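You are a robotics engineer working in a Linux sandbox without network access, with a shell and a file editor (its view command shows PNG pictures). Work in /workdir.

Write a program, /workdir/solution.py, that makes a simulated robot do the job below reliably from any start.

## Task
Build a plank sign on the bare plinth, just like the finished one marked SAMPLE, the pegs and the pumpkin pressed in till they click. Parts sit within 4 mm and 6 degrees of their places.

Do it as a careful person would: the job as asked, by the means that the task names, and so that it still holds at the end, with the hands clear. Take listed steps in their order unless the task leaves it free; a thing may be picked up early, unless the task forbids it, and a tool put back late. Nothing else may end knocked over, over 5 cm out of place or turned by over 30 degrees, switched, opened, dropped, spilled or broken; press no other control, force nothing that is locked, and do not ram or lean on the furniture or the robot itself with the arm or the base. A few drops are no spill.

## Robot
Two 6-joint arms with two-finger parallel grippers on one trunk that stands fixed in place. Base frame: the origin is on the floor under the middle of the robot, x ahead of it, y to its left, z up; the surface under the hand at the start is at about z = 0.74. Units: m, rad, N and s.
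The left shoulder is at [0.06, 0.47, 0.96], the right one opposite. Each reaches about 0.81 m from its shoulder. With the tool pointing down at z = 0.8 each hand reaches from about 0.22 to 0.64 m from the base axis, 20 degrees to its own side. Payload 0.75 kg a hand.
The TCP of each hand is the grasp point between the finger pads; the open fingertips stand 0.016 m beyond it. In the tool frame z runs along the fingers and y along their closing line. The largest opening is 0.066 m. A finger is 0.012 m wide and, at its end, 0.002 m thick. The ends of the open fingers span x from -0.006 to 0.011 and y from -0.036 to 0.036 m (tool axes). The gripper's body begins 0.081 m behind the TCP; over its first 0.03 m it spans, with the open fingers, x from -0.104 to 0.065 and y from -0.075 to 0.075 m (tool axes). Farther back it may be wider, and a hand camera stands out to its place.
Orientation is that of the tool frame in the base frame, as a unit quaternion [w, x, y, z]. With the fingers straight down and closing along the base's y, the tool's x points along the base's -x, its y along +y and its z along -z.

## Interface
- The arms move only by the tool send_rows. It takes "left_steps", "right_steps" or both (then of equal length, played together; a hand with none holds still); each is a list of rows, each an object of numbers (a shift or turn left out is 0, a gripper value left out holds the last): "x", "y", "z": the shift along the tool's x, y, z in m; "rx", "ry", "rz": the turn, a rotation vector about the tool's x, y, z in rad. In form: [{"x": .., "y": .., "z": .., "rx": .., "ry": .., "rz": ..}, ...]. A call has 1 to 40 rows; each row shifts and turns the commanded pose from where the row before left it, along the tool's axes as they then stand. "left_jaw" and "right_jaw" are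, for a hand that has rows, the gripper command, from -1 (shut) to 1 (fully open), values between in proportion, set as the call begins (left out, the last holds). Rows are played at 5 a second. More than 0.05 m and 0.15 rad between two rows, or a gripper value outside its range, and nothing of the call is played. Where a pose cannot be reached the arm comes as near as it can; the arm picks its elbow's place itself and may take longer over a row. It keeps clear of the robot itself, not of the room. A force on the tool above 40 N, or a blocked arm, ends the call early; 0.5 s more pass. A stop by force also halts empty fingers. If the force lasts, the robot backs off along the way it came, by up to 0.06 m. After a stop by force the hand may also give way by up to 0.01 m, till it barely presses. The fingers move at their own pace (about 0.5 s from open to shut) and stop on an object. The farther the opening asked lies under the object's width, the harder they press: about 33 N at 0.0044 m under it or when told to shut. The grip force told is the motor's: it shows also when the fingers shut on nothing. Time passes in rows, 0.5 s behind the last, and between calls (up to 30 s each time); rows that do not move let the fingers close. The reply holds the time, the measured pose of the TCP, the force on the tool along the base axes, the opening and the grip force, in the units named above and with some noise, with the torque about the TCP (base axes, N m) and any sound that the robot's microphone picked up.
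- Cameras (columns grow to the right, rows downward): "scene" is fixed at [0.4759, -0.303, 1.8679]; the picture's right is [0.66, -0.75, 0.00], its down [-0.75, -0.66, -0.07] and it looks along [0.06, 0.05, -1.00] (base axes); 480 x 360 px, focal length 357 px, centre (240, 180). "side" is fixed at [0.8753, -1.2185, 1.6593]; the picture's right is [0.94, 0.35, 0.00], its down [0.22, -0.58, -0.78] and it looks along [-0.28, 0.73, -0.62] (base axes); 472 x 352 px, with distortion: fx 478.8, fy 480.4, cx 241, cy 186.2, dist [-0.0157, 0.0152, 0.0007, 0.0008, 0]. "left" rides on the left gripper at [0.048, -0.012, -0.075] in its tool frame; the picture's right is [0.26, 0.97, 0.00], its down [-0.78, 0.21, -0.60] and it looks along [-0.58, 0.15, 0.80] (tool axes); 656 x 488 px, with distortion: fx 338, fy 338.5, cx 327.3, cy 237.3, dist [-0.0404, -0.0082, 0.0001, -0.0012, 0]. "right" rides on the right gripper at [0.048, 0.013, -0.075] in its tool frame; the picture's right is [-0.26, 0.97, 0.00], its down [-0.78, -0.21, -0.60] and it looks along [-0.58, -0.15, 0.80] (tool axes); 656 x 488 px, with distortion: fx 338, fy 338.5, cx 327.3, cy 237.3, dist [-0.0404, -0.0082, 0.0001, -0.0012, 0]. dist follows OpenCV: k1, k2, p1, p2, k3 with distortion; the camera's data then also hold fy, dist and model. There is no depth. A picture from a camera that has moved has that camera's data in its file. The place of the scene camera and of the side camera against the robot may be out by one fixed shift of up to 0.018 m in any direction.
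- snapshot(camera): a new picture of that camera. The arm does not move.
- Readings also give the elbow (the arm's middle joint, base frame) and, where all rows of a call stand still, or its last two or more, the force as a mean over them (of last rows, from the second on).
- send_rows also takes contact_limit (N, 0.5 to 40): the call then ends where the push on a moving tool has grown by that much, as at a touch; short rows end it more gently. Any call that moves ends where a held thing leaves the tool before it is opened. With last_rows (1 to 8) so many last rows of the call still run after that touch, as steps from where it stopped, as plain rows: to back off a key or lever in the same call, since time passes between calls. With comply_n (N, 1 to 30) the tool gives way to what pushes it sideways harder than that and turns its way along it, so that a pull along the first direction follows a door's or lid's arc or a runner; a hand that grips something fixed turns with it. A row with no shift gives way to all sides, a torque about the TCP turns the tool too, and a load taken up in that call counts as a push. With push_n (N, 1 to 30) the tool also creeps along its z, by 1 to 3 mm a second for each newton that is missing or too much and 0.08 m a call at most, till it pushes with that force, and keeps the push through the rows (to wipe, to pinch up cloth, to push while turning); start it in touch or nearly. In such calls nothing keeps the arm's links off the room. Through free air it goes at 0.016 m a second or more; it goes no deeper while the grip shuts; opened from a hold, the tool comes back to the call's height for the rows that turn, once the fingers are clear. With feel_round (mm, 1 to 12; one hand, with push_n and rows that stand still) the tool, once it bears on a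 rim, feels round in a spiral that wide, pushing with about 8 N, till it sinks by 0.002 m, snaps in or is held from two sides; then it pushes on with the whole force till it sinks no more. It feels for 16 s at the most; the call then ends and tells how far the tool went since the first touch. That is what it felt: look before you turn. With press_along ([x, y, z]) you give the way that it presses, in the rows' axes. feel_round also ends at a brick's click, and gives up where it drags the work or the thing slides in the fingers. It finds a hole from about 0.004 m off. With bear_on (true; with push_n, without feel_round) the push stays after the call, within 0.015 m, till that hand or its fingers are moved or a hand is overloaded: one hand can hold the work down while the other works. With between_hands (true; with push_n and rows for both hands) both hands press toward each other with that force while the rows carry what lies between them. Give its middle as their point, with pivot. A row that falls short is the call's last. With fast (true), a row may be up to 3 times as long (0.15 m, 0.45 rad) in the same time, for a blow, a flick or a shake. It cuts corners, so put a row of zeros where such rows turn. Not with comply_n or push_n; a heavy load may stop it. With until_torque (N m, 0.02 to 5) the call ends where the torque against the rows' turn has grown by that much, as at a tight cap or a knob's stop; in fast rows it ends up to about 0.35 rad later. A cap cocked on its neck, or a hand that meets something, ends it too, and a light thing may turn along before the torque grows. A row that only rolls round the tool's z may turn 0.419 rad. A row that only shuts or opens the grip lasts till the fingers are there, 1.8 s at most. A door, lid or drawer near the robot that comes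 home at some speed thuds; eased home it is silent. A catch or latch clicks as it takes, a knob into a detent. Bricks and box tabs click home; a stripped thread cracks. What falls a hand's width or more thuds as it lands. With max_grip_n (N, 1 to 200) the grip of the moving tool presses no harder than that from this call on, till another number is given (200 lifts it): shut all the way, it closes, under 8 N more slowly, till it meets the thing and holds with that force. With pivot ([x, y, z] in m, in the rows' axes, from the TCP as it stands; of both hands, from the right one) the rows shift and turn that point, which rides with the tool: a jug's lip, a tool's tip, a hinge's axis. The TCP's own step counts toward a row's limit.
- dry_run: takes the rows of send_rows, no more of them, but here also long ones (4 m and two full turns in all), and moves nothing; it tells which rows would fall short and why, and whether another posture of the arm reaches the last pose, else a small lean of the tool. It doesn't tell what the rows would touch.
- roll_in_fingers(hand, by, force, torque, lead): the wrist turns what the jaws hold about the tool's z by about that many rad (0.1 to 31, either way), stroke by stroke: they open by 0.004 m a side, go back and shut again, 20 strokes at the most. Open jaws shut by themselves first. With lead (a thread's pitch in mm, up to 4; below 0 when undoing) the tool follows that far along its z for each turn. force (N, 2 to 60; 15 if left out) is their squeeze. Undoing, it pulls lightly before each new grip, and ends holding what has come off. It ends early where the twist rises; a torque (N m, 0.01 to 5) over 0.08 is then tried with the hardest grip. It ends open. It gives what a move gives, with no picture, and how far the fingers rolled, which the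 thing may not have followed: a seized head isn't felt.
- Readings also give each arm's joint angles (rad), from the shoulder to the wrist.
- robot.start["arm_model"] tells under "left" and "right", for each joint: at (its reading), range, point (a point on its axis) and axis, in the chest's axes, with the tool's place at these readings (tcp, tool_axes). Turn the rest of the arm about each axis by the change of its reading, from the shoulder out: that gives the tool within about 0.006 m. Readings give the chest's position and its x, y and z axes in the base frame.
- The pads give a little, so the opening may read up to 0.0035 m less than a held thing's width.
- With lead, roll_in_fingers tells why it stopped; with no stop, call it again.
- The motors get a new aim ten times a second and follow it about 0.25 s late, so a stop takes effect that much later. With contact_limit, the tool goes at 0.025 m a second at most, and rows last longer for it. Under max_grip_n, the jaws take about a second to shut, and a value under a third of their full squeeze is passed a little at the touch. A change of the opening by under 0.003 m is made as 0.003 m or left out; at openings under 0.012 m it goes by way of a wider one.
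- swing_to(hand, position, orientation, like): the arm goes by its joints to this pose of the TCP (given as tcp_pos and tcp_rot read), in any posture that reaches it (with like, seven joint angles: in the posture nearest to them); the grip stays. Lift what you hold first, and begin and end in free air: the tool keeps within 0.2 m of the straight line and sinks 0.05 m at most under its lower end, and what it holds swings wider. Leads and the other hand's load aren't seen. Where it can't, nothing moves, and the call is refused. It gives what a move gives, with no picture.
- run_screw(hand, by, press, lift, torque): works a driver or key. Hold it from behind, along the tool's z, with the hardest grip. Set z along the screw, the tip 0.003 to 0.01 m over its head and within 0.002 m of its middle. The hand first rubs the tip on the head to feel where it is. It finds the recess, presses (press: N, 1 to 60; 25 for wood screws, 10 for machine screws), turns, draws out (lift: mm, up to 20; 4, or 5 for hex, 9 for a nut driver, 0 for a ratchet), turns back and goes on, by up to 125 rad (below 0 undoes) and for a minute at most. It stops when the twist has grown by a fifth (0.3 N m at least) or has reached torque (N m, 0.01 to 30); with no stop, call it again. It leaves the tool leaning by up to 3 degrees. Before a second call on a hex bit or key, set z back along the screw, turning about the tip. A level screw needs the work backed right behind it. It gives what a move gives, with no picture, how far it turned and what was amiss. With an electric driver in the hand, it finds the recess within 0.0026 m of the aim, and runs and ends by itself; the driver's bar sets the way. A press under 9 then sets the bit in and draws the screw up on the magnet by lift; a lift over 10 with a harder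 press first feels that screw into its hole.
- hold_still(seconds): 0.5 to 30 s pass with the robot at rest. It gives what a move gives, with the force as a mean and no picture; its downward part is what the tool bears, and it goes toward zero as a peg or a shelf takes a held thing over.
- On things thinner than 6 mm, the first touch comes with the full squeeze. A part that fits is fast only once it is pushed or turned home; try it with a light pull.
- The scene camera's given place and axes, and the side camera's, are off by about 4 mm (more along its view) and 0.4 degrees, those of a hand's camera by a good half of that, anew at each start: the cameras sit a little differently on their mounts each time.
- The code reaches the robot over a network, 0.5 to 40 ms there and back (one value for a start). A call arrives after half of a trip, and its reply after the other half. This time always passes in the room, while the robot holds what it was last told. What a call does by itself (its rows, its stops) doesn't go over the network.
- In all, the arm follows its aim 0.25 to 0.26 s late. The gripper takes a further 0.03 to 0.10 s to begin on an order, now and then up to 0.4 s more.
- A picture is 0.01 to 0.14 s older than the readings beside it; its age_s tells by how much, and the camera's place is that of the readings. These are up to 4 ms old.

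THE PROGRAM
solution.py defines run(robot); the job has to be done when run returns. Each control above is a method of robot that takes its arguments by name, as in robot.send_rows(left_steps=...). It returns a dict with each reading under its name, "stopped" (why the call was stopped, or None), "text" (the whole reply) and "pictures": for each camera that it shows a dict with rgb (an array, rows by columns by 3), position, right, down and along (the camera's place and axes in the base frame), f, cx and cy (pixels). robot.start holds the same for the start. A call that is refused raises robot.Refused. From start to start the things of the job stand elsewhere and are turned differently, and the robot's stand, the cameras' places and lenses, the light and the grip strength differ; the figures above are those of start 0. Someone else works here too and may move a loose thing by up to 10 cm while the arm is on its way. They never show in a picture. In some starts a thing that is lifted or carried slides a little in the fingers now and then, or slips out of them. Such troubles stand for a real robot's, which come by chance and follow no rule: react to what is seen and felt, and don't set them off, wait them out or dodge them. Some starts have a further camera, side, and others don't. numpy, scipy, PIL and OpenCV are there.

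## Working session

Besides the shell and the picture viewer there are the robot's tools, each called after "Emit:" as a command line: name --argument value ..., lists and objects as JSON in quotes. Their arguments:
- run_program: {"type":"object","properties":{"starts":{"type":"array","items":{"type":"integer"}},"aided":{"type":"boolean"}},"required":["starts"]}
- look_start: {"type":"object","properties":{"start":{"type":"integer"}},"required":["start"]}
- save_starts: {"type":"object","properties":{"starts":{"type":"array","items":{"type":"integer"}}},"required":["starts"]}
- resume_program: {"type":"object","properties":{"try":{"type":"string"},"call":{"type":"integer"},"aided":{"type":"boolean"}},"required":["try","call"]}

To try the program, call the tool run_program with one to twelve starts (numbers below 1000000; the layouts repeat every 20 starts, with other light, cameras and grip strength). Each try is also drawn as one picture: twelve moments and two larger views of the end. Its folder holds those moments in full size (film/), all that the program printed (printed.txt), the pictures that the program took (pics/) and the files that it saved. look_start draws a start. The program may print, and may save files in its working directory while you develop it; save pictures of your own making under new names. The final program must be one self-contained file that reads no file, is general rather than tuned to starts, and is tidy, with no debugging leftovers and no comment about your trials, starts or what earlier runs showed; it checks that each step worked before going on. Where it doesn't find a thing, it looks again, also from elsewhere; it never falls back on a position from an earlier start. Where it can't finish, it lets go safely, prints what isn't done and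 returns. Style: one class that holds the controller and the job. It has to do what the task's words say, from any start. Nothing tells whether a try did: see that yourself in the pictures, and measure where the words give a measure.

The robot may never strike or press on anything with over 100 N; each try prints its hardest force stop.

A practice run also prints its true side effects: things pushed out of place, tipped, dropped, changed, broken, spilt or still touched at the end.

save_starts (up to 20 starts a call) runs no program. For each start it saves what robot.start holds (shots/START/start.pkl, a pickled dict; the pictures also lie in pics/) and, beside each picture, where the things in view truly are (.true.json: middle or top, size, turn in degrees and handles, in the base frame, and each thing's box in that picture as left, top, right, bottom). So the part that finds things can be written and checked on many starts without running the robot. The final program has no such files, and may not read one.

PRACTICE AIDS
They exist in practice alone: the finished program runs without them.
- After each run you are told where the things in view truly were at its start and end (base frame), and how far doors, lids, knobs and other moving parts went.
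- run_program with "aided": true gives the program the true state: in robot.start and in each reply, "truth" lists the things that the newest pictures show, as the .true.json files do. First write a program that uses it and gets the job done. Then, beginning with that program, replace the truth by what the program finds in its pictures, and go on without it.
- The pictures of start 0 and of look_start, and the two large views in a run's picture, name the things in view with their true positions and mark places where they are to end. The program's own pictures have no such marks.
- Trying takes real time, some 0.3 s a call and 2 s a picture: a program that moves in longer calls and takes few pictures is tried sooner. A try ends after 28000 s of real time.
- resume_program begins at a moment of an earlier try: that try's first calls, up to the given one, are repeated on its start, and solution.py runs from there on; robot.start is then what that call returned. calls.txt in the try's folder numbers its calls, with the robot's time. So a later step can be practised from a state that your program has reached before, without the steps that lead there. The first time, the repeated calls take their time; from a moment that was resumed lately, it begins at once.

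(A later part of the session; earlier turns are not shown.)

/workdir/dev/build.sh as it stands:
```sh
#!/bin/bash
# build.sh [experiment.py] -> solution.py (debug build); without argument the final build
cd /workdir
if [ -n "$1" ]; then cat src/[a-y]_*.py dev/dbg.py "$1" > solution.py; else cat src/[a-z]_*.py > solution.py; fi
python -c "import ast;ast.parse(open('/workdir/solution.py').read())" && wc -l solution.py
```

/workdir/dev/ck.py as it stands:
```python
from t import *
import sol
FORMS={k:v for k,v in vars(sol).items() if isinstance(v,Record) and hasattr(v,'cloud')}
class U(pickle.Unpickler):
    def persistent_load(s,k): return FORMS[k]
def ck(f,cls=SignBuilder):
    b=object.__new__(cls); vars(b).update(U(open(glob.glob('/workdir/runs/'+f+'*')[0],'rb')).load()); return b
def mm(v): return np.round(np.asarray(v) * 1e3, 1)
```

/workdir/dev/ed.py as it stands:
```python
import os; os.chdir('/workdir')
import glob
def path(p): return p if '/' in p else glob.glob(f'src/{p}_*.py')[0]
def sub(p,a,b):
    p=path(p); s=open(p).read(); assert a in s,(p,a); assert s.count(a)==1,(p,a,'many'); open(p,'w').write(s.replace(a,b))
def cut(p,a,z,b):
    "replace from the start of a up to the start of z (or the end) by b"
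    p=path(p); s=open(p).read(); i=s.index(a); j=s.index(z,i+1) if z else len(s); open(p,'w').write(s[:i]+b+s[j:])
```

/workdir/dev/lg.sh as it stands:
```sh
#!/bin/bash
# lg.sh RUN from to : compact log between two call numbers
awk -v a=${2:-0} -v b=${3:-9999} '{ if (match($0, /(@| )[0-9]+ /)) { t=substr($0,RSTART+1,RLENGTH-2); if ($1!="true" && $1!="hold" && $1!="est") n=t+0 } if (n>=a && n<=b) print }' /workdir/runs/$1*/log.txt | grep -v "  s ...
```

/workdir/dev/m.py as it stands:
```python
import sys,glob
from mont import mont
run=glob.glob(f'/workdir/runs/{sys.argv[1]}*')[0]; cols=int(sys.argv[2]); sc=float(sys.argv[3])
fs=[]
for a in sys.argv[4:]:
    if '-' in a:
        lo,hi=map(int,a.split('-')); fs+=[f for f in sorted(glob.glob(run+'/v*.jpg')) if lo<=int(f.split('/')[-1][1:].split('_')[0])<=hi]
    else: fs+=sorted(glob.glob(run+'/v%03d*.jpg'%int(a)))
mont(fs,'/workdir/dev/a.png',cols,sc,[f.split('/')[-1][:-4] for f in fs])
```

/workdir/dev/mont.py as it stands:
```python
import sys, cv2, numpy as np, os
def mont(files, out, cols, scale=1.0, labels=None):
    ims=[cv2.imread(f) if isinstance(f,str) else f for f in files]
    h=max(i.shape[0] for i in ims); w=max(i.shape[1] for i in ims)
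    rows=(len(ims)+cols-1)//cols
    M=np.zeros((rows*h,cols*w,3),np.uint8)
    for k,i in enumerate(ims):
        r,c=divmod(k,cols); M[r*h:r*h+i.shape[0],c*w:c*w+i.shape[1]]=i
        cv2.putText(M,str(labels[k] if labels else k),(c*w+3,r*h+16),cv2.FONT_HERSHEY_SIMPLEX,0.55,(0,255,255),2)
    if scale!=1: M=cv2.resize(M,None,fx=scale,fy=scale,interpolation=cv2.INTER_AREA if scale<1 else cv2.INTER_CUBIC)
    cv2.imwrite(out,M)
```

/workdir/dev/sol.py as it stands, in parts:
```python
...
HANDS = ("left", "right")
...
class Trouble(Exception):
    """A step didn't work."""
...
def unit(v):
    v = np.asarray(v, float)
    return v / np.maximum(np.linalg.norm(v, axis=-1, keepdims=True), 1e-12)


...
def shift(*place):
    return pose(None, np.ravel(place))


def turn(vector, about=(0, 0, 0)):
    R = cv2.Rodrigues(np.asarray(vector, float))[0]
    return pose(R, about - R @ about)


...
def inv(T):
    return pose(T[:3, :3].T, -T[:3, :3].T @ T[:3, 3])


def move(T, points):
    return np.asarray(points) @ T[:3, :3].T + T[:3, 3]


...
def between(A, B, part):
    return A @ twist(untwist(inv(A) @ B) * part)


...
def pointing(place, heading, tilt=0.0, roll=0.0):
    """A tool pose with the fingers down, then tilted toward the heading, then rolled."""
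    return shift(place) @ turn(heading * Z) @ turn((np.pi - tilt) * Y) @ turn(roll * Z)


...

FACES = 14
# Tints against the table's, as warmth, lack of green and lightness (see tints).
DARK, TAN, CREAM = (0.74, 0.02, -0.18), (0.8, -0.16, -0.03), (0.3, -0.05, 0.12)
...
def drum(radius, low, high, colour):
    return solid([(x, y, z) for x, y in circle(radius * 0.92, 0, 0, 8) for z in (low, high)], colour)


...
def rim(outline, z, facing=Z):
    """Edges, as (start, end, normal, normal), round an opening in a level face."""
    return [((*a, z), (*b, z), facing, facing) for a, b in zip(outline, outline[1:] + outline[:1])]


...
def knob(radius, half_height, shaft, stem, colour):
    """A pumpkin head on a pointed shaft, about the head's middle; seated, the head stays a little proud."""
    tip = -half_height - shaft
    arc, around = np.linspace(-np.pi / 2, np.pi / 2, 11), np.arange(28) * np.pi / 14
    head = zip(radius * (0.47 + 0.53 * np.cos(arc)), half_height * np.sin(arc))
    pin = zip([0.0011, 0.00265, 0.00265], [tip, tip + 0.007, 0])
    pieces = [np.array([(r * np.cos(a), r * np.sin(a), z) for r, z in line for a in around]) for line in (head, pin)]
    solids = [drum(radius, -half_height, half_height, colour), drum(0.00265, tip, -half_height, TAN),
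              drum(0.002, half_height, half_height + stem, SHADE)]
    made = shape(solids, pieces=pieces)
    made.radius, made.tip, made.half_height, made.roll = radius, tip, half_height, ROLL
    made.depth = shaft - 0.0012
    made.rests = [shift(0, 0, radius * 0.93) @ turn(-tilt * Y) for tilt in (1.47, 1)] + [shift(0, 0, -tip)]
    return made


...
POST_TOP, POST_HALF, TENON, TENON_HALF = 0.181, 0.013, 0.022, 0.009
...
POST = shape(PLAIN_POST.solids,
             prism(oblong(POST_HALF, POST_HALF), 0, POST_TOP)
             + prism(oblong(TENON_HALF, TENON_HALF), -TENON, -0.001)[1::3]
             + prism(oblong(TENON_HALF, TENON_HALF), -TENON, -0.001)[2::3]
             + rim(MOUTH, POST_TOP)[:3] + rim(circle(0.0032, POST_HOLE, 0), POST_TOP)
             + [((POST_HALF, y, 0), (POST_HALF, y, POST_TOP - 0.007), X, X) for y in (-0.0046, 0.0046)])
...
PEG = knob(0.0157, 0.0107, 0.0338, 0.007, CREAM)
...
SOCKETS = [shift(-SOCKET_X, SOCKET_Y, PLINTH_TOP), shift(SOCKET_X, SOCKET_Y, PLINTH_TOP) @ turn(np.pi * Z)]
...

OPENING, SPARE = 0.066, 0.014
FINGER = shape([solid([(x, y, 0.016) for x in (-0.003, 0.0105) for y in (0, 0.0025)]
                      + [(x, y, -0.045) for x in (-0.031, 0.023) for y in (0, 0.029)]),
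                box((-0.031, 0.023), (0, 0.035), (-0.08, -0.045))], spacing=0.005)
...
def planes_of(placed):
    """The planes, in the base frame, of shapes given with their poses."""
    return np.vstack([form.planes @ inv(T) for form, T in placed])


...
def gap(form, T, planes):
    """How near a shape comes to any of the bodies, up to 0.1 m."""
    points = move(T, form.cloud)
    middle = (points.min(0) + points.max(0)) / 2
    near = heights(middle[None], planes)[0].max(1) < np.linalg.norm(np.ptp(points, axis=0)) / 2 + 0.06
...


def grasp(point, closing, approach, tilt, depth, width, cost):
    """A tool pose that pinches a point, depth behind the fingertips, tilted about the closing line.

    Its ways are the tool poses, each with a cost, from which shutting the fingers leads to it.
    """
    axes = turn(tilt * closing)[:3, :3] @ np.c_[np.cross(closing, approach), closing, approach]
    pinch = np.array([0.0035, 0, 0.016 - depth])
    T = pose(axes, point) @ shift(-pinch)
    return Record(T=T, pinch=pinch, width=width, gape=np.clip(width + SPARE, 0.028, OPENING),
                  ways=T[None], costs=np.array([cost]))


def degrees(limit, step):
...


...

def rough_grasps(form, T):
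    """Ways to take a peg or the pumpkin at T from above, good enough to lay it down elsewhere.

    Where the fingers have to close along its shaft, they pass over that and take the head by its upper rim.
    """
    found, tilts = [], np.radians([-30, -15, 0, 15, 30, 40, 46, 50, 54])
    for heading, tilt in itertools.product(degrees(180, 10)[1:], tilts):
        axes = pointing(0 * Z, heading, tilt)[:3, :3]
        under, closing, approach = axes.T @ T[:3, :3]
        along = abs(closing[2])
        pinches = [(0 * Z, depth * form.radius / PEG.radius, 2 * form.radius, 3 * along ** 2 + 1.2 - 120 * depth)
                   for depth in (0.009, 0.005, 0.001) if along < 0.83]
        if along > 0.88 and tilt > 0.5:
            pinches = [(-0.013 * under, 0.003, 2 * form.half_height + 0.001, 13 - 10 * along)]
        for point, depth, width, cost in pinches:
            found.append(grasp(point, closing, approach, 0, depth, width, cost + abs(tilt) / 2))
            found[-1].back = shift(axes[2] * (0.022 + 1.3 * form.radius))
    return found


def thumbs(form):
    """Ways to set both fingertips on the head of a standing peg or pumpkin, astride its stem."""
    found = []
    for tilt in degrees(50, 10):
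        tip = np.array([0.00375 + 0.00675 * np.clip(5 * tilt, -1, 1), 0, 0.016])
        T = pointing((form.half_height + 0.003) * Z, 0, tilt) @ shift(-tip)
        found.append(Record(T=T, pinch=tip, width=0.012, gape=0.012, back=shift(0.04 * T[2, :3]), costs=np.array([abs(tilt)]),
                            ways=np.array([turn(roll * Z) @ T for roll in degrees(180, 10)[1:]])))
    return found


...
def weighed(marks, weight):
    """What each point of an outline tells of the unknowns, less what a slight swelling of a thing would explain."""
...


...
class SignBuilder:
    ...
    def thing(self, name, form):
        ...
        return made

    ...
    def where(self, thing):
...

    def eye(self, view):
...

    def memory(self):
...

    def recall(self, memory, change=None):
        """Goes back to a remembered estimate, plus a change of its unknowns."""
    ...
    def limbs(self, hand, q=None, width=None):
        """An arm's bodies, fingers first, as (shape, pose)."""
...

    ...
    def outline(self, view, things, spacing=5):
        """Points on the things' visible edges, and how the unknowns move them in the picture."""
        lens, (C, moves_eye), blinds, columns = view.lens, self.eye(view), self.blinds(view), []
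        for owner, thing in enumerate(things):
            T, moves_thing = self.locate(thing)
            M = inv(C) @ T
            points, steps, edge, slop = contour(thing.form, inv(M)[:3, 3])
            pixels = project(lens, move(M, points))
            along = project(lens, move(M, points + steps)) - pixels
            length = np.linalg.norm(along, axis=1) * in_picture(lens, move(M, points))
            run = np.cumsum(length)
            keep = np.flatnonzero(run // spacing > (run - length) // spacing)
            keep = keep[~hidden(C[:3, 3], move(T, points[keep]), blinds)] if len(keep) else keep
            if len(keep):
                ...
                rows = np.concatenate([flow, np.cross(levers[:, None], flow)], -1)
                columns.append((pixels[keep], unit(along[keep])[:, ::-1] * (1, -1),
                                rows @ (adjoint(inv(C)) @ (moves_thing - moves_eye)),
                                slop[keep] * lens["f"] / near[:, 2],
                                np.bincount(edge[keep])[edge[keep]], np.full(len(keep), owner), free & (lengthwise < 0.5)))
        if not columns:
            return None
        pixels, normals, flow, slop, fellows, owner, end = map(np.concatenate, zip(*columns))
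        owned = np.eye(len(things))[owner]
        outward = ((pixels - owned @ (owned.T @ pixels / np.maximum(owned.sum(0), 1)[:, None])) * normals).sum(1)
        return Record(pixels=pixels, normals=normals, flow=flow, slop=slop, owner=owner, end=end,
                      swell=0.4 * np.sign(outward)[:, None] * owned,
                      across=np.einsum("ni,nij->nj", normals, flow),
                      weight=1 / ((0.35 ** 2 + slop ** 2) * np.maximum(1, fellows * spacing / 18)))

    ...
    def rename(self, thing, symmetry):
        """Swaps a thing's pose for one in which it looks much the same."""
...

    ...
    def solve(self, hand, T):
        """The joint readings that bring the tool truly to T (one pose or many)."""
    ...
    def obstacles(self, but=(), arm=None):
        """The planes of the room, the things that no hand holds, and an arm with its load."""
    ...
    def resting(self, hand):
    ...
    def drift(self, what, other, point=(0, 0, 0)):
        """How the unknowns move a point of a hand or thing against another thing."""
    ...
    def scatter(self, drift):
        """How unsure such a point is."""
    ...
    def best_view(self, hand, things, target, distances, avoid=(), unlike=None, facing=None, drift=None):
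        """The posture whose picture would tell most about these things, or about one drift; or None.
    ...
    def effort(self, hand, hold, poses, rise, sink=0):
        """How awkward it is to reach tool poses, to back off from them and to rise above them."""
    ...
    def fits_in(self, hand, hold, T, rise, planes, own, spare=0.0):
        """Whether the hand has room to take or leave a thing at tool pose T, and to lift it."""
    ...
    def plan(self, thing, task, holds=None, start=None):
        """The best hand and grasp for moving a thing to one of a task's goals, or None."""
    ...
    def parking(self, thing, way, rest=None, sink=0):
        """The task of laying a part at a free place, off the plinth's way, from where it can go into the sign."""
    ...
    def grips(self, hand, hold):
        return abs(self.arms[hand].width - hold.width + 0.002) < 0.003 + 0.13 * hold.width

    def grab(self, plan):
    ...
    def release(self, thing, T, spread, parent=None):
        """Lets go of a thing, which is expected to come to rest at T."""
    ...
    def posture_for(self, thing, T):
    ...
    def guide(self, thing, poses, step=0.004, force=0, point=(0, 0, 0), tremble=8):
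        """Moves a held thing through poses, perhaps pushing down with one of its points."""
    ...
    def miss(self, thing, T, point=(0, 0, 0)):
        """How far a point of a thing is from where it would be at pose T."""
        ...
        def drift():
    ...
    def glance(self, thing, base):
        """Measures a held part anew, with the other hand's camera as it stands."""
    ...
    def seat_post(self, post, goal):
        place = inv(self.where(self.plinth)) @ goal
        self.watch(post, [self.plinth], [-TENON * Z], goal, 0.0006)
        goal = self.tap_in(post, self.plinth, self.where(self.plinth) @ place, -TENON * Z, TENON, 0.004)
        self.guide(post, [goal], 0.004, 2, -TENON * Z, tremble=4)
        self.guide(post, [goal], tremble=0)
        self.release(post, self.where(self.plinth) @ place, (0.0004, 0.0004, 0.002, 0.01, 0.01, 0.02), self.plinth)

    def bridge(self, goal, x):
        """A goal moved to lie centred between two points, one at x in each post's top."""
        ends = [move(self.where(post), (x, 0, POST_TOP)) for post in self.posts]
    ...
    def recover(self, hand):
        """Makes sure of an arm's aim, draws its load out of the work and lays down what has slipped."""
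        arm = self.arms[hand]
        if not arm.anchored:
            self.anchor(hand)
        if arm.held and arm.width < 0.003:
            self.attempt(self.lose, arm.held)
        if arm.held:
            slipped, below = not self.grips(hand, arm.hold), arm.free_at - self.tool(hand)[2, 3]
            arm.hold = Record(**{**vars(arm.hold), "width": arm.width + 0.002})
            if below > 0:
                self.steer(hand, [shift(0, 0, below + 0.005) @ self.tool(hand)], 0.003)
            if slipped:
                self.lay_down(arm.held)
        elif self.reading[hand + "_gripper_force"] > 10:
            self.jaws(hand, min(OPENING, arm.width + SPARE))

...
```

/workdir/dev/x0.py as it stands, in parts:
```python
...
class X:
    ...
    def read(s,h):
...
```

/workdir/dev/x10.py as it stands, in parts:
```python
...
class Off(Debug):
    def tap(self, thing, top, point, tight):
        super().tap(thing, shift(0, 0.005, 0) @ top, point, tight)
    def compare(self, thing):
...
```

View /workdir/dev/a.png

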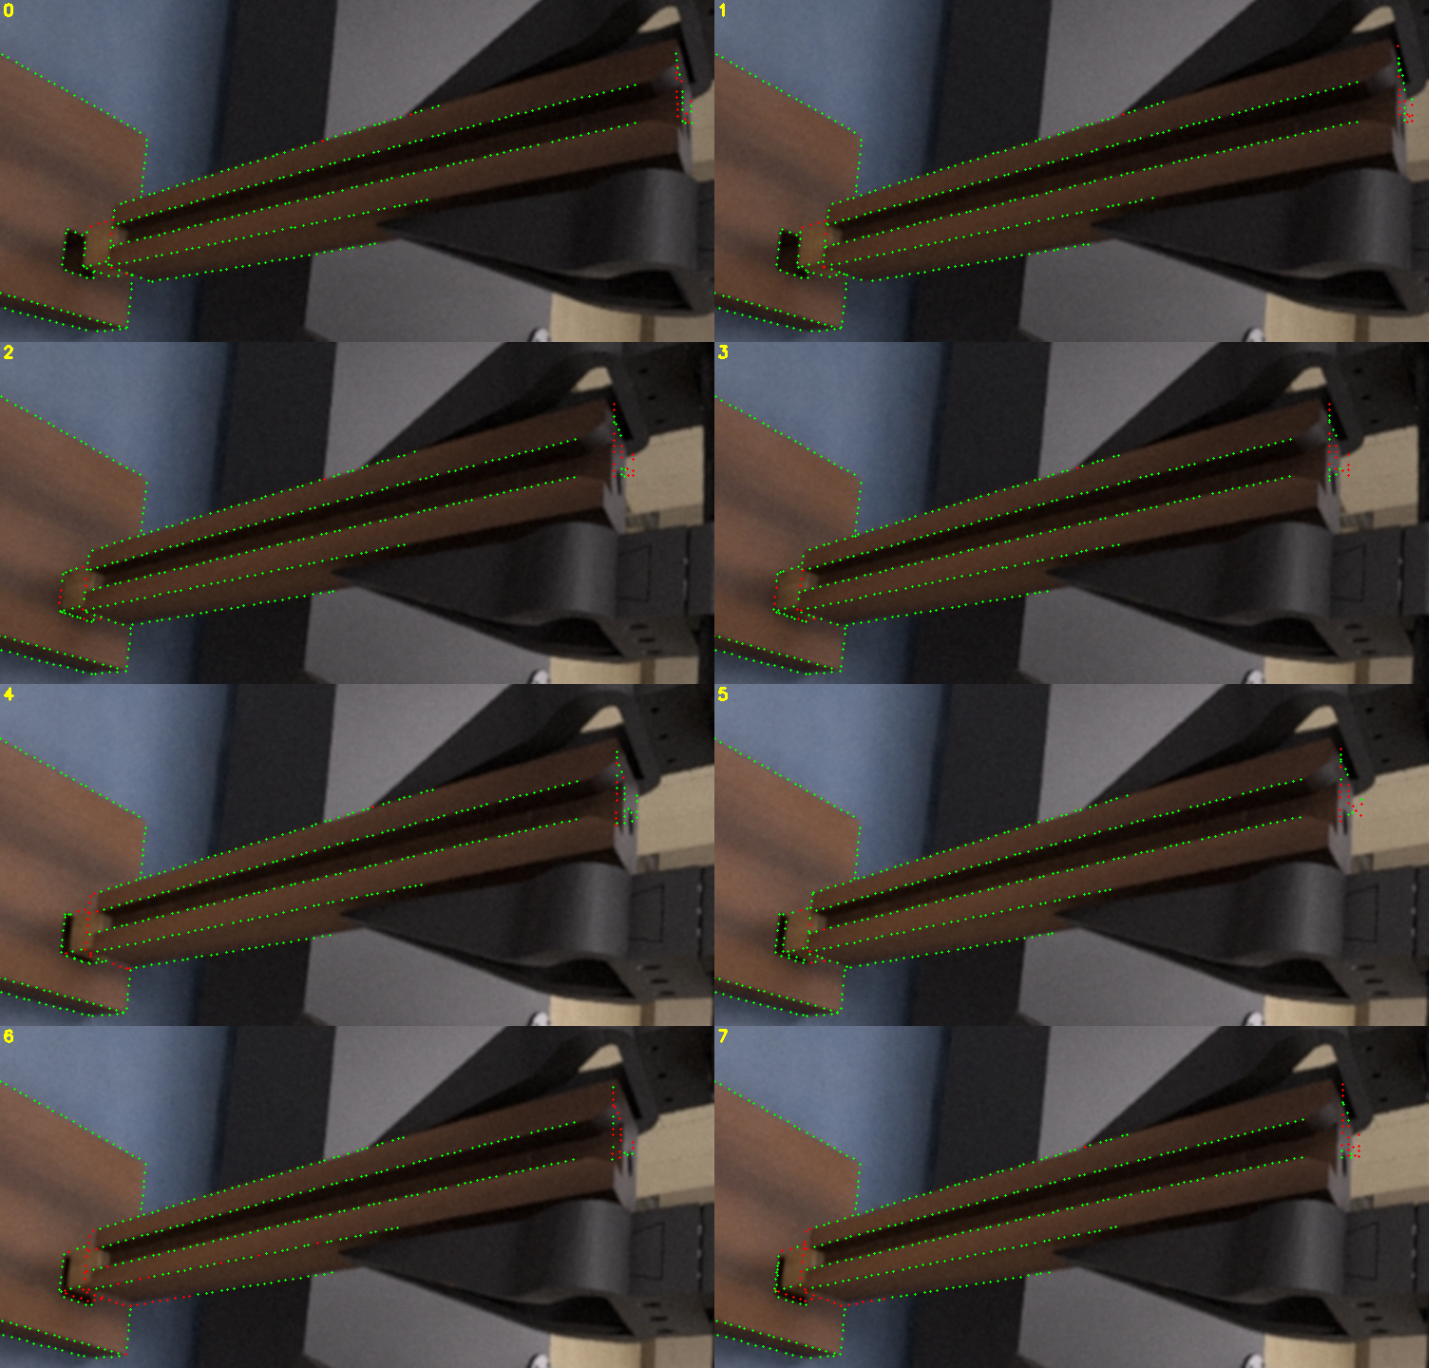

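```bash
cd /workdir; cat > dev/e_.py <<'EOF'
from ed import *
sub('e','''        """Points on the things' visible edges, and how the unknowns move them in the picture."""
''','''        """Points on the things' visible edges, and how the unknowns move them in the picture.

        The ends of a held post count for little: its tenon is easily mistaken for a socket's rim.
        """
''')
sub('e','''        owned = np.eye(len(things))[owner]
''','''        owned = np.eye(len(things))[owner]
        trust = 1 - 0.99 * end * (owned @ [thing.form is POST and thing.parent in HANDS for thing in things])
''')
sub('e','''weight=1 / ((0.35''','''weight=trust / ((0.35''')
sub('i','''        self.guide(post, [goal], tremble=0)
        self.release(''','''        self.guide(post, [goal], tremble=0)
        self.glance(post, self.plinth)
        if self.miss(post, goal)[2] > 0.009:
            raise Trouble("the post hasn't sunk into its socket")
        self.release(''')
EOF
cd dev; python e_.py; cat > t22.py <<'EOF'
from ck import *
b=ck('058_start208/ck_166_pre'); post=b.arms['right'].held
start=b.where(post); goal=b.where(b.plinth)@SOCKETS[0]
avoid=[b.posture_for(post,T) for T in (start,between(start,goal,.5),goal)]
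b.arms['left'].q=b.resting('left')
m=b.memory()
for rep in range(4):
    b.recall(m); view=None
    for k in range(2):
        D=b.drift(post,b.plinth,-TENON*Z)[:2]
        q=b.best_view('left',[post,b.plinth],move(start,-TENON*Z),(0.17,0.23,0.3,0.4),avoid=avoid,unlike=view,drift=D)
        view=Record(camera='left',lens=b.lenses['left'],q=q,width=OPENING)
        marks=b.outline(view,[post,b.plinth]); gain=weighed(marks,marks.weight)@marks.across@b.cov
        b.cov-=b.cov@np.linalg.solve(np.eye(len(gain))+gain,gain)
        print(rep,k,'eye',mm(move(inv(start),b.eye(view)[0][:3,3])),'sd',mm(np.sqrt(np.diag(D@b.cov@D.T))),'z',mm(b.scatter(b.drift(post,b.plinth,-TENON*Z)[2:])))
EOF
python t22.py
```

```text
0 0 eye [110.4 191.8  42.2] sd [0.6 1. ] z 0.7
0 1 eye [-124.7  240.6  272.8] sd [0.1 0.2] z 0.6
1 0 eye [110.4 191.8  42.2] sd [0.6 1. ] z 0.7
1 1 eye [-124.7  240.6  272.8] sd [0.1 0.2] z 0.6
2 0 eye [110.4 191.8  42.2] sd [0.6 1. ] z 0.7
2 1 eye [-124.7  240.6  272.8] sd [0.1 0.2] z 0.6
3 0 eye [110.4 191.8  42.2] sd [0.6 1. ] z 0.7
3 1 eye [-124.7  240.6  272.8] sd [0.1 0.2] z 0.6
```

```bash
cd /workdir; python - <<'EOF'
s=open('dev/x10.py').read()
s=s.replace("super().tap(thing, shift(0, 0.005, 0) @ top, point, tight)","self.taps = getattr(self, 'taps', 0) + 1; super().tap(thing, shift(0, -0.012 * (self.taps < 8), 0) @ top, point, tight)")
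open('dev/x10.py','w').write(s)
EOF
bash dev/build.sh dev/x10.py
```

```text
2633 solution.py
```

Emit:
resume_program --try "057_start208" --call 152 --aided true

```text
start 208: the program ran to its end; ended at 604 s after 57 calls; force stops 0; side effects: none; picture: runs/059_start208/film.png
truly, at the start (base frame, m): bare sign plinth middle [0.581, -0.012, 0.753], turned -67.0 degrees; grooved post middle [0.535, -0.305, 0.856], turned 180.0 degrees; grooved post middle [0.535, -0.395, 0.856], turned -90.0 degrees; green plank middle [0.477, 0.277, 0.764], turned -96.0 degrees; orange plank middle [0.581, 0.267, 0.764], turned -96.0 degrees; white plank middle [0.374, 0.287, 0.764], turned -96.0 degrees; red plank middle [0.529, 0.272, 0.764], turned -96.0 degrees; yellow plank middle [0.425, 0.282, 0.764], turned -96.0 degrees; sign cap rail middle [0.31, -0.058, 0.748], turned 72.0 degrees; cream pumpkin peg middle [0.717, -0.224, 0.754], turned 39.0 degrees; cream pumpkin peg middle [0.514, -0.508, 0.754], turned -39.0 degrees; orange wooden pumpkin middle [0.321, -0.212, 0.762], turned 179.0 degrees; plank rack middle [0.477, 0.277, 0.746], turned -96.0 degrees; post and peg rack middle [0.485, -0.35, 0.758], turned -90.0 degrees; finished sample sign middle [0.82, 0.186, 0.867], turned -78.0 degrees
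truly, at the end (base frame, m): bare sign plinth middle [0.355, 0.009, 0.753], turned 1.0 degrees; grooved post middle [0.254, 0.028, 0.846], turned 1.0 degrees; grooved post middle [0.454, 0.034, 0.846], turned -179.0 degrees; green plank middle [0.477, 0.277, 0.764], turned -96.0 degrees; orange plank middle [0.581, 0.267, 0.764], turned -96.0 degrees; white plank middle [0.374, 0.287, 0.764], turned -96.0 degrees; red plank middle [0.529, 0.272, 0.764], turned -96.0 degrees; yellow plank middle [0.425, 0.282, 0.764], turned -96.0 degrees; sign cap rail middle [0.427, 0.48, 0.748], turned 0.0 degrees; cream pumpkin peg middle [0.717, -0.224, 0.754], turned 39.0 degrees; cream pumpkin peg middle [0.514, -0.508, 0.754], turned -39.0 degrees; orange wooden pumpkin middle [0.44, -0.015, 0.777], turned -127.0 degrees; plank rack middle [0.477, 0.277, 0.746], turned -96.0 degrees
[]
calls 209 sim 604 real 254 cpu 41
```

```bash
cd /workdir; bash dev/lg.sh 059 | grep -v "f 0 miss" | cut -c1-150; cd dev; python m.py 059 3 0.7 160-175
```

```text
> mount post @152 t=0
> pick @152 t=0
 hold right cost 0.9 at [0 0 125] z [0 0 -1] y [0 -1 0] skew 0
 settle 158 tries 1 left 2.8
 settle 159 tries 1 left 1.0
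 shut 160 w 25.4 grip 26.600
 cmp 165 true [-101.7 20.8 142 ] 0 est [-101.7 20.7 142.4] [0.2 0.1] True
 cmp 167 true [-101.7 20.8 143 ] 0 est [-101.4 21.4 143.2] [0.3 0 ] True
 watch 167 in hand [-1 -0.5 0.1] mm [-0.3 0.2 0 ] deg scatter [0.3]
 settle 168 tries 1 left 1.4
 guide 170 f 3.500 miss [-1.4 -1.8 2 ] rot [-0.3 0.2 -0.1] w 25.4
 cmp 171 true [-101.9 7.8 129 ] 0 est [-101 8.8 129.5] [0 0.3] True
 guide 173 f 3.500 miss [-1.1 -1.4 0.6] rot [-0.2 0.1 0 ] w 25.4
 cmp 174 true [-101.8 12.8 128 ] 0 est [-100.9 14 128.1] [0.3 0.2] True
 guide 176 f 3.500 miss [-0.4 -1.6 1.7] rot [-0.2 0.1 0.1] w 25.4
 cmp 177 true [-100.8 12.8 129 ] 0 est [-99.7 13.8 129.2] [0.1 0.2] True
 guide 179 f 3.500 miss [0.5 0.6 0.3] rot [0 -0.1 -0 ] w 25.4
 cmp 180 true [-99.8 14.7 128 ] 0 est [-99.4 15.6 127.8] [-0.1 -0 ] True
 cmp 183 true [-100.6 25.8 134 ] 0 est [-99.5 26.6 134.2] [0.2 0 ] True
 cmp 185 true [-100.6 25.8 134 ] 0 est [-99.6 27.1 134.9] [0.2 -0.1] True
 cmp 188 true [-100.6 25.8 135 ] 0 est [-99.5 26.8 135.2] [0.2 -0.1] True
 watch 188 in hand [-0.7 -0.2 0.2] mm [-0.2 0.2 0.2] deg scatter [0.3]
 guide 190 f 3.500 miss [-0.2 -0.6 0.7] rot [-0.1 0 -0 ] w 25.4
 cmp 191 true [-100.8 13.8 128 ] 0 est [-99.9 14.6 128.5] [-0.1 0.1] True
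 guide 193 f 3.500 miss [0.3 -0.5 0.8] rot [-0.1 -0.1 0.1] w 25.4
 cmp 194 true [-100.8 13.8 128 ] 0 est [-100.3 14.7 128.5] [0.1 0.1] True
 guide 196 f 3.500 miss [-0.4 -1.1 1.1] rot [-0.1 0.1 0.1] w 25.4
 cmp 197 true [-100.8 12.8 128 ] 0 est [-99.9 14 128.7] [-0.1 0.1] True
 guide 199 f 3.500 miss [0.4 -0.7 1.1] rot [-0.1 -0.1 0.1] w 25.4
 cmp 200 true [-100.6 24.8 128 ] 0 est [-99.8 26.5 128.9] [-0.1 0 ] True
 guide 202 f 3.500 miss [-0.7 -3.3 -5.1] rot [-0.6 0.1 0 ] w 25.4
 cmp 203 true [-101.7 20.8 121 ] 0 est [-100.7 22.3 122.4] [0.3 0.6] True
 guide 204 f 2 miss [-0.2 -0.5 1.8] rot [0 -0.1 0 ] w 25.4
 cmp 206 true [-101.7 20.8 106 ] 1 est [-100.4 21.8 107.4] [-0.1 -0 ] True
> release post plinth @206 t=600
 est post True [0.2 0 1 ] mm [0 -0.2 -0.1] deg
 true grooved post [-101 21 106] 0 0
```

```bash
cd /workdir; bash dev/lg.sh 057_start207 68 84 | cut -c1-150; echo ==187; bash dev/lg.sh 055_start187 160 205 | grep -v "guide\|settle\|recover"| cut -c1-150; echo ==196;  bash dev/lg.sh 055_start196 345 395 | grep -v "guide\|settle\|recover" | cut -c1-150; ls runs/057_start207 runs/055_start196 | grep ck_ | tr '\n' ' '
```

```text
 settle 68 tries 1 left 0.9
 push 69 f 3.000 miss [0.1 0.5 -0.2] z 763.6
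 shut 70 w 18.3 grip 33.100
 push 71 f 2.000 miss [4.7 0.8 -0.3] z 763.5
> draw_rack @76 t=254
> mount pumpkin @76 t=254
> park pumpkin @76 t=254
! park Blocked("the pumpkin can't be moved to a better place")
!! 76 the pumpkin is not where it should be @ mount>mount>mount>fetch>lose
> recover left @76 t=254
> recover right @76 t=254
> mount pumpkin @76 t=254
> at_home pumpkin @76 t=254
< at_home False cpu 0.0
> search pumpkin @78 t=264
> fit_part pumpkin @82 t=277
< fit_part (True, array([0.674, -0.063, 0.763]), array([-0.41 , 0.907, 0.095])) cpu 2.8
> park pumpkin @82 t=277
! park Blocked("the pumpkin can't be moved to a better place")
!! 82 the pumpkin can't be moved to a better place @ mount>mount>mount>fetch>park
> recover left @82 t=277
> recover right @82 t=277
> mount post @82 t=277
> pick @82 t=277
 hold right cost 1.4 at [0 0 85] z [-0.87 0 -0.5 ] y [0 1 0] skew 0
==187
 shut 169 w 0.0 grip 24.200
! pick Trouble('the grasp missed the pumpkin')
! park Trouble('the grasp missed the pumpkin')
!! 171 the grasp missed the pumpkin @ mount>mount>fetch>park>pick>grab>take_hold>take_hold
> mount pumpkin @171 t=475
> park pumpkin @171 t=475
> pick @171 t=475
 hold right cost 8.2 at [10 8.3 0.6] z [-0.63 0.76 -0.13] y [-0.12 0.07 0.99] skew 0
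 shut 183 w 0.0 grip 25.700
! pick Trouble('the pumpkin is not where it should be')
! park Trouble('the pumpkin is not where it should be')
!! 185 the pumpkin is not where it should be @ mount>mount>fetch>park>pick>grab>take_hold>take_hold>lose
> mount pumpkin @185 t=502
> at_home pumpkin @185 t=502
< at_home False cpu 0.0
> search pumpkin @188 t=513
 see 191 right d 0.5mm 0.1deg ok: 9 bad: ['peg', 'peg']
 see 193 right d 0.6mm 0.1deg ok: 4 bad: ['peg']
> fit_part pumpkin @193 t=525
< fit_part (True, array([0.413, -0.062, 0.763]), array([-0.264, 0.962, 0.071])) cpu 2.4
> pick @193 t=525
 hold right cost 2.8 at [0 0 1.7] z [0.87 0 -0.5 ] y [0 1 0] skew 15
 see 196 right d 0.4mm 0.1deg ok: 5 bad: ['peg']
 shut 202 w 42.1 grip 32.700
==196
 shut 354 w 0.0 grip 24.400
! pick Trouble('the grasp missed the peg')
! park Trouble('the grasp missed the peg')
!! 356 the grasp missed the peg @ mount>mount>fetch>park>pick>grab>take_hold>take_hold
> mount peg @356 t=1039
> park peg @356 t=1039
> pick @356 t=1039
 hold right cost 8.4 at [10.4 7.6 1.8] z [-0.59 0.8 0.04] y [-0.09 -0.11 0.99] skew 0
 shut 364 w 0.0 grip 24.300
! pick Trouble('the peg is not where it should be')
! park Trouble('the peg is not where it should be')
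!! 366 the peg is not where it should be @ mount>mount>fetch>park>pick>grab>take_hold>take_hold>lose
> mount peg @366 t=1062
> at_home peg @366 t=1062
< at_home False cpu 0.0
> search peg @369 t=1072
> fit_part peg @374 t=1082
< fit_part (True, array([0.645, -0.234, 0.757]), array([-0.993, -0.009, 0.12 ])) cpu 2.5
> pick @374 t=1082
 hold right cost 1.6 at [0 0 1.7] z [-0.87 0 -0.5 ] y [0 1 0] skew 1
 shut 381 w 28.6 grip 30.800
 watch 389 in hand [-3 0.4 0.5] mm [2.7 -0.8 0.3] deg scatter [0.3, 0.3]
ck_091_drag.pkl ck_091_draw_near.pkl ck_106_mount_pumpkin.pkl ck_128_mount_pumpkin.pkl ck_154_mount_post.pkl ck_179_mount_post.pkl ck_201_mount_plank.pkl ck_224_mount_plank.pkl ck_247_mount_plank.pkl ck_271_mount_plank.pkl ck_295_mount_plank.pkl ck_319_mount_rail.pkl ck_344_mount_peg.pkl ck_356_mount_peg.pkl ck_366_mount_peg.pkl ck_407_mount_peg.pkl ck_440_end.pkl ck_047_draw_near.pkl ck_062_drag.pkl ck_076_mount_pumpkin.pkl ck_082_mount_post.pkl ck_103_mount_post.pkl ck_128_mount_pumpkin.pkl ck_139_mount_pumpkin.pkl ck_145_mount_pumpkin.pkl ck_152_end.pkl 
```

```bash
cd /workdir; cat > dev/e_.py <<'EOF'
from ed import *
cut('b','def rough_grasps(','def thumbs(','''def rough_grasps(form, T):
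    """Ways to take a peg or the pumpkin at T by its head or its shaft, good enough to lay it down elsewhere."""
    found, tilts = [], np.radians([-30, -15, 0, 15, 30, 40, 46, 50, 54, 58])
    for heading, tilt in itertools.product(degrees(180, 10)[1:], tilts):
        axes = pointing(0 * Z, heading, tilt)[:3, :3]
        _, level, approach = axes.T @ T[:3, :3]
        holds = [grasp(0 * Z, level, approach, 0, depth * form.radius / PEG.radius, 2 * form.radius,
                       3 * level[2] ** 2 + 1.2 - 120 * depth) for depth in (0.009, 0.005, 0.001) if abs(level[2]) < 0.83]
        for side, depth in itertools.product((1, -1), (0.005, 0.003)) if abs(level[2]) > 0.7 and tilt > 0.5 else ():
            pinches = (grasp(-(form.half_height + along) * Z, side * unit(np.cross(approach, Z)), approach, 0, depth,
                             SHAFT, 3.5 - 300 * depth) for along in np.arange(0.011, form.depth - 0.004, 0.002))
            holds += itertools.islice((hold for hold in pinches if gap(FINGER, hold.T, form.planes[:1]) > 0.002), 1)
        for hold in holds:
            hold.back, hold.costs = shift(0, 0, -0.022 - 1.3 * form.radius), hold.costs + abs(tilt) / 2
        found += holds
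    return found


''')
sub('b','FACES = 14\n','FACES, SHAFT = 14, 0.0053\n')
sub('b','zip([0.0011, 0.00265, 0.00265],','zip([0.0011, SHAFT / 2, SHAFT / 2],')
sub('b','drum(0.00265, tip','drum(SHAFT / 2, tip')
sub('b','gape=np.clip(width + SPARE, 0.028, OPENING)','gape=np.clip(width + SPARE, 0.028 * (width > SHAFT), OPENING)')
sub('i','''        return abs(self.arms[hand].width - hold.width + 0.002) < 0.003 + 0.13 * hold.width
''','''        width = self.arms[hand].width
        return width > EMPTY and abs(width - hold.width + 0.002) < 0.003 + 0.13 * hold.width
''')
sub('j','arm.width < 0.003','arm.width <= EMPTY')
sub('b','OPENING, SPARE = 0.066, 0.014','OPENING, SPARE, EMPTY = 0.066, 0.014, 0.0015')
EOF
cd dev; python e_.py; grep -n "shift(axes\[2\]" ../src_ctx12_start/b_shapes.py; cat > t23.py <<'EOF'
from ck import *
import sol
for f,name in (('057_start207/ck_082','pumpkin'),('057_start207/ck_128','pumpkin'),('055_start196/ck_344','peg'),('055_start187/ck_1*pumpkin','pumpkin')):
    b=ck(f); t=max([x for x in b.things if x.name==name],key=lambda x:b.where(x)[0,3])
    b.rename(t, turn(np.arctan2(*b.where(t)[2, 1::-1]) * Z)); T=b.where(t)
    t0=time.time(); holds=rough_grasps(t.form,T); t1=time.time()
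    task=b.parking(t,[b.where(b.plinth)])
    p=b.plan(t,task,holds); print(f,T[:3,3],T[:3,2],len(holds),sum(h.width==SHAFT for h in holds),'%.1fs %.1fs'%(t1-t0,time.time()-t1))
    if p:
        W=T@p.way; q=b.solve(p.hand,W); print('  ',p.hand,'cost %.1f'%p.cost,'w',p.hold.width,'at',mm(move(p.hold.T,p.hold.pinch)),'pinch',mm(p.hold.pinch),'z',W[:3,2],'y',W[:3,1],'q',q,'to',p.poses[0][:3,3])
    planes=b.obstacles(but=[t]); own=planes_of([(t.form,T)])
    r=sorted([(float(b.effort('right',h,T@h.ways,.055)[0]),k) for k,h in enumerate(holds) if h.width==SHAFT])[:8]
    for e,k in r:
        h=holds[k]; W=T@h.T; q=b.solve('right',W)
        print('     eff %.1f'%e,mm(move(h.T,h.pinch)[2]),mm(h.pinch[2]),'tilt %.0f'%np.degrees(np.arccos(-W[2,2])),q,[float(mm(gap(*l,planes))) for l in b.limbs('right',q,h.gape)[:4]],b.fits_in('right',h,W,.055,planes,own))
EOF
python t23.py
```

```text
266:            found[-1].back = shift(axes[2] * (0.022 + 1.3 * form.radius))
057_start207/ck_082 [ 0.674 -0.063  0.763] [-0.41   0.907  0.095] 884 164 0.3s 1.7s
     eff 2.0 -28.5 13.0 tilt 50 [ 0.477  1.19   0.786  0.726  0.406 -2.193] [7.400000095367432, 22.899999618530273, 0.30000001192092896, -0.30000001192092896] False
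     eff 2.0 -26.5 13.0 tilt 50 [0.469 1.2   0.773 0.731 0.416 0.939] [23.299999237060547, 7.699999809265137, -1.399999976158142, -3.4000000953674316] False
     eff 2.0 -26.5 13.0 tilt 54 [0.462 1.185 0.847 0.99  0.353 0.661] [23.799999237060547, 7.300000190734863, -6.900000095367432, -8.300000190734863] False
     eff 2.0 -26.5 13.0 tilt 58 [0.456 1.18  0.903 1.297 0.326 0.334] [24.5, 5.5, -7.199999809265137, -9.600000381469727] False
     eff 2.1 -28.5 13.0 tilt 46 [0.516 1.179 0.777 0.309 0.374 1.363] [23.299999237060547, 8.199999809265137, 3.4000000953674316, -5.199999809265137] False
     eff 2.1 -30.5 11.0 tilt 50 [ 0.475  1.2    0.769  0.72   0.413 -2.187] [5.900000095367432, 21.399999618530273, -0.800000011920929, -1.600000023841858] False
     eff 2.1 -26.5 11.0 tilt 54 [0.464 1.195 0.83  0.976 0.355 0.677] [22.700000762939453, 6.099999904632568, -8.300000190734863, -7.699999809265137] False
     eff 2.1 -26.5 11.0 tilt 50 [0.47  1.211 0.755 0.72  0.421 0.952] [22.0, 6.400000095367432, -2.9000000953674316, -3.9000000953674316] False
057_start207/ck_128 [ 0.675 -0.062  0.762] [-0.411  0.906  0.098] 884 164 0.4s 2.5s
     eff 2.0 -28.5 13.0 tilt 50 [ 0.477  1.19   0.787  0.728  0.407 -2.192] [6.800000190734863, 22.299999237060547, -0.20000000298023224, 71.69999694824219] False
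     eff 2.0 -26.5 13.0 tilt 50 [0.469 1.201 0.771 0.73  0.415 0.945] [22.700000762939453, 7.099999904632568, -1.7000000476837158, 71.5999984741211] False
     eff 2.0 -26.5 13.0 tilt 54 [0.463 1.186 0.845 0.99  0.351 0.665] [23.200000762939453, 6.699999809265137, -7.099999904632568, 64.0999984741211] False
     eff 2.1 -26.5 13.0 tilt 58 [0.456 1.181 0.901 1.299 0.324 0.337] [23.899999618530273, 4.900000095367432, -7.599999904632568, 57.599998474121094] False
     eff 2.1 -30.5 11.0 tilt 50 [ 0.475  1.201  0.77   0.721  0.413 -2.185] [5.300000190734863, 20.799999237060547, -1.2999999523162842, 71.9000015258789] False
     eff 2.1 -28.5 13.0 tilt 46 [0.516 1.18  0.775 0.306 0.373 1.37 ] [22.700000762939453, 7.599999904632568, 3.0, 75.19999694824219] False
     eff 2.1 -26.5 11.0 tilt 54 [0.464 1.196 0.828 0.975 0.354 0.682] [22.100000381469727, 5.5, -8.5, 63.099998474121094] False
     eff 2.1 -26.5 11.0 tilt 50 [0.47  1.212 0.753 0.719 0.42  0.957] [21.399999618530273, 5.800000190734863, -3.200000047683716, 70.80000305175781] False
055_start196/ck_344 [ 0.703 -0.115  0.756] [-0.23   0.97   0.084] 1030 370 0.6s 7.2s
     eff 1.9 -29.7 13.0 tilt 54 [ 0.563  1.19   0.861 -1.101  0.387 -0.237] [1.7000000476837158, 19.299999237060547, 4.5, 47.599998474121094] False
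     eff 1.9 -31.7 13.0 tilt 50 [ 0.554  1.201  0.794 -0.816  0.447 -0.53 ] [1.899999976158142, 18.600000381469727, 11.199999809265137, 57.599998474121094] False
     eff 1.9 -29.7 13.0 tilt 58 [ 0.569  1.185  0.917 -1.448  0.363  0.116] [1.2999999523162842, 19.799999237060547, -3.700000047683716, 41.79999923706055] False
     eff 1.9 -23.7 13.0 tilt 46 [ 0.507  1.187  0.786 -0.343  0.421  2.135] [18.100000381469727, 2.5999999046325684, 10.100000381469727, 73.5999984741211] True
     eff 1.9 -23.7 13.0 tilt 50 [ 0.421  1.185  0.822  0.621  0.389 -1.974] [1.399999976158142, 16.899999618530273, 7.099999904632568, 59.29999923706055] False
     eff 2.0 -21.7 13.0 tilt 50 [0.414 1.19  0.821 0.632 0.39  1.151] [17.200000762939453, 1.7000000476837158, 6.5, 56.5] False
     eff 2.0 -27.7 13.0 tilt 46 [ 0.511  1.192  0.77  -0.34   0.429 -1.008] [2.200000047683716, 17.700000762939453, 12.100000381469727, 75.0] True
     eff 2.0 -31.7 11.0 tilt 54 [ 0.559  1.197  0.85  -1.09   0.386 -0.251] [0.30000001192092896, 18.0, 3.0999999046325684, 46.099998474121094] False
055_start187/ck_1*pumpkin [ 0.667 -0.067  0.756] [-0.404  0.907  0.118] 880 160 0.3s 2.8s
     eff 2.0 -28.5 13.0 tilt 50 [ 0.479  1.195  0.8    0.756  0.394 -2.202] [-0.10000000149011612, 15.300000190734863, -3.9000000953674316, 63.400001525878906] False
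     eff 2.1 -26.5 13.0 tilt 50 [0.471 1.205 0.786 0.757 0.403 0.935] [15.699999809265137, 0.20000000298023224, -4.699999809265137, 65.5999984741211] False
     eff 2.1 -26.5 13.0 tilt 54 [0.465 1.192 0.857 1.025 0.343 0.649] [16.299999237060547, -0.20000000298023224, -7.0, 63.5] False
     eff 2.1 -30.5 11.0 tilt 50 [ 0.477  1.206  0.783  0.749  0.4   -2.195] [-1.7000000476837158, 13.800000190734863, -3.5999999046325684, 63.099998474121094] False
     eff 2.1 -26.5 13.0 tilt 58 [0.459 1.189 0.911 1.336 0.321 0.318] [16.899999618530273, -2.299999952316284, -11.699999809265137, 57.0] False
     eff 2.1 -28.5 13.0 tilt 46 [0.519 1.183 0.792 0.325 0.355 1.37 ] [15.699999809265137, 0.699999988079071, -1.5, 69.0] False
     eff 2.2 -26.5 11.0 tilt 50 [0.472 1.216 0.768 0.745 0.407 0.948] [14.399999618530273, -1.0, -6.099999904632568, 64.4000015258789] False
     eff 2.2 -26.5 11.0 tilt 54 [0.466 1.202 0.84  1.01  0.346 0.666] [15.100000381469727, -1.2999999523162842, -8.199999809265137, 62.400001525878906] False
```

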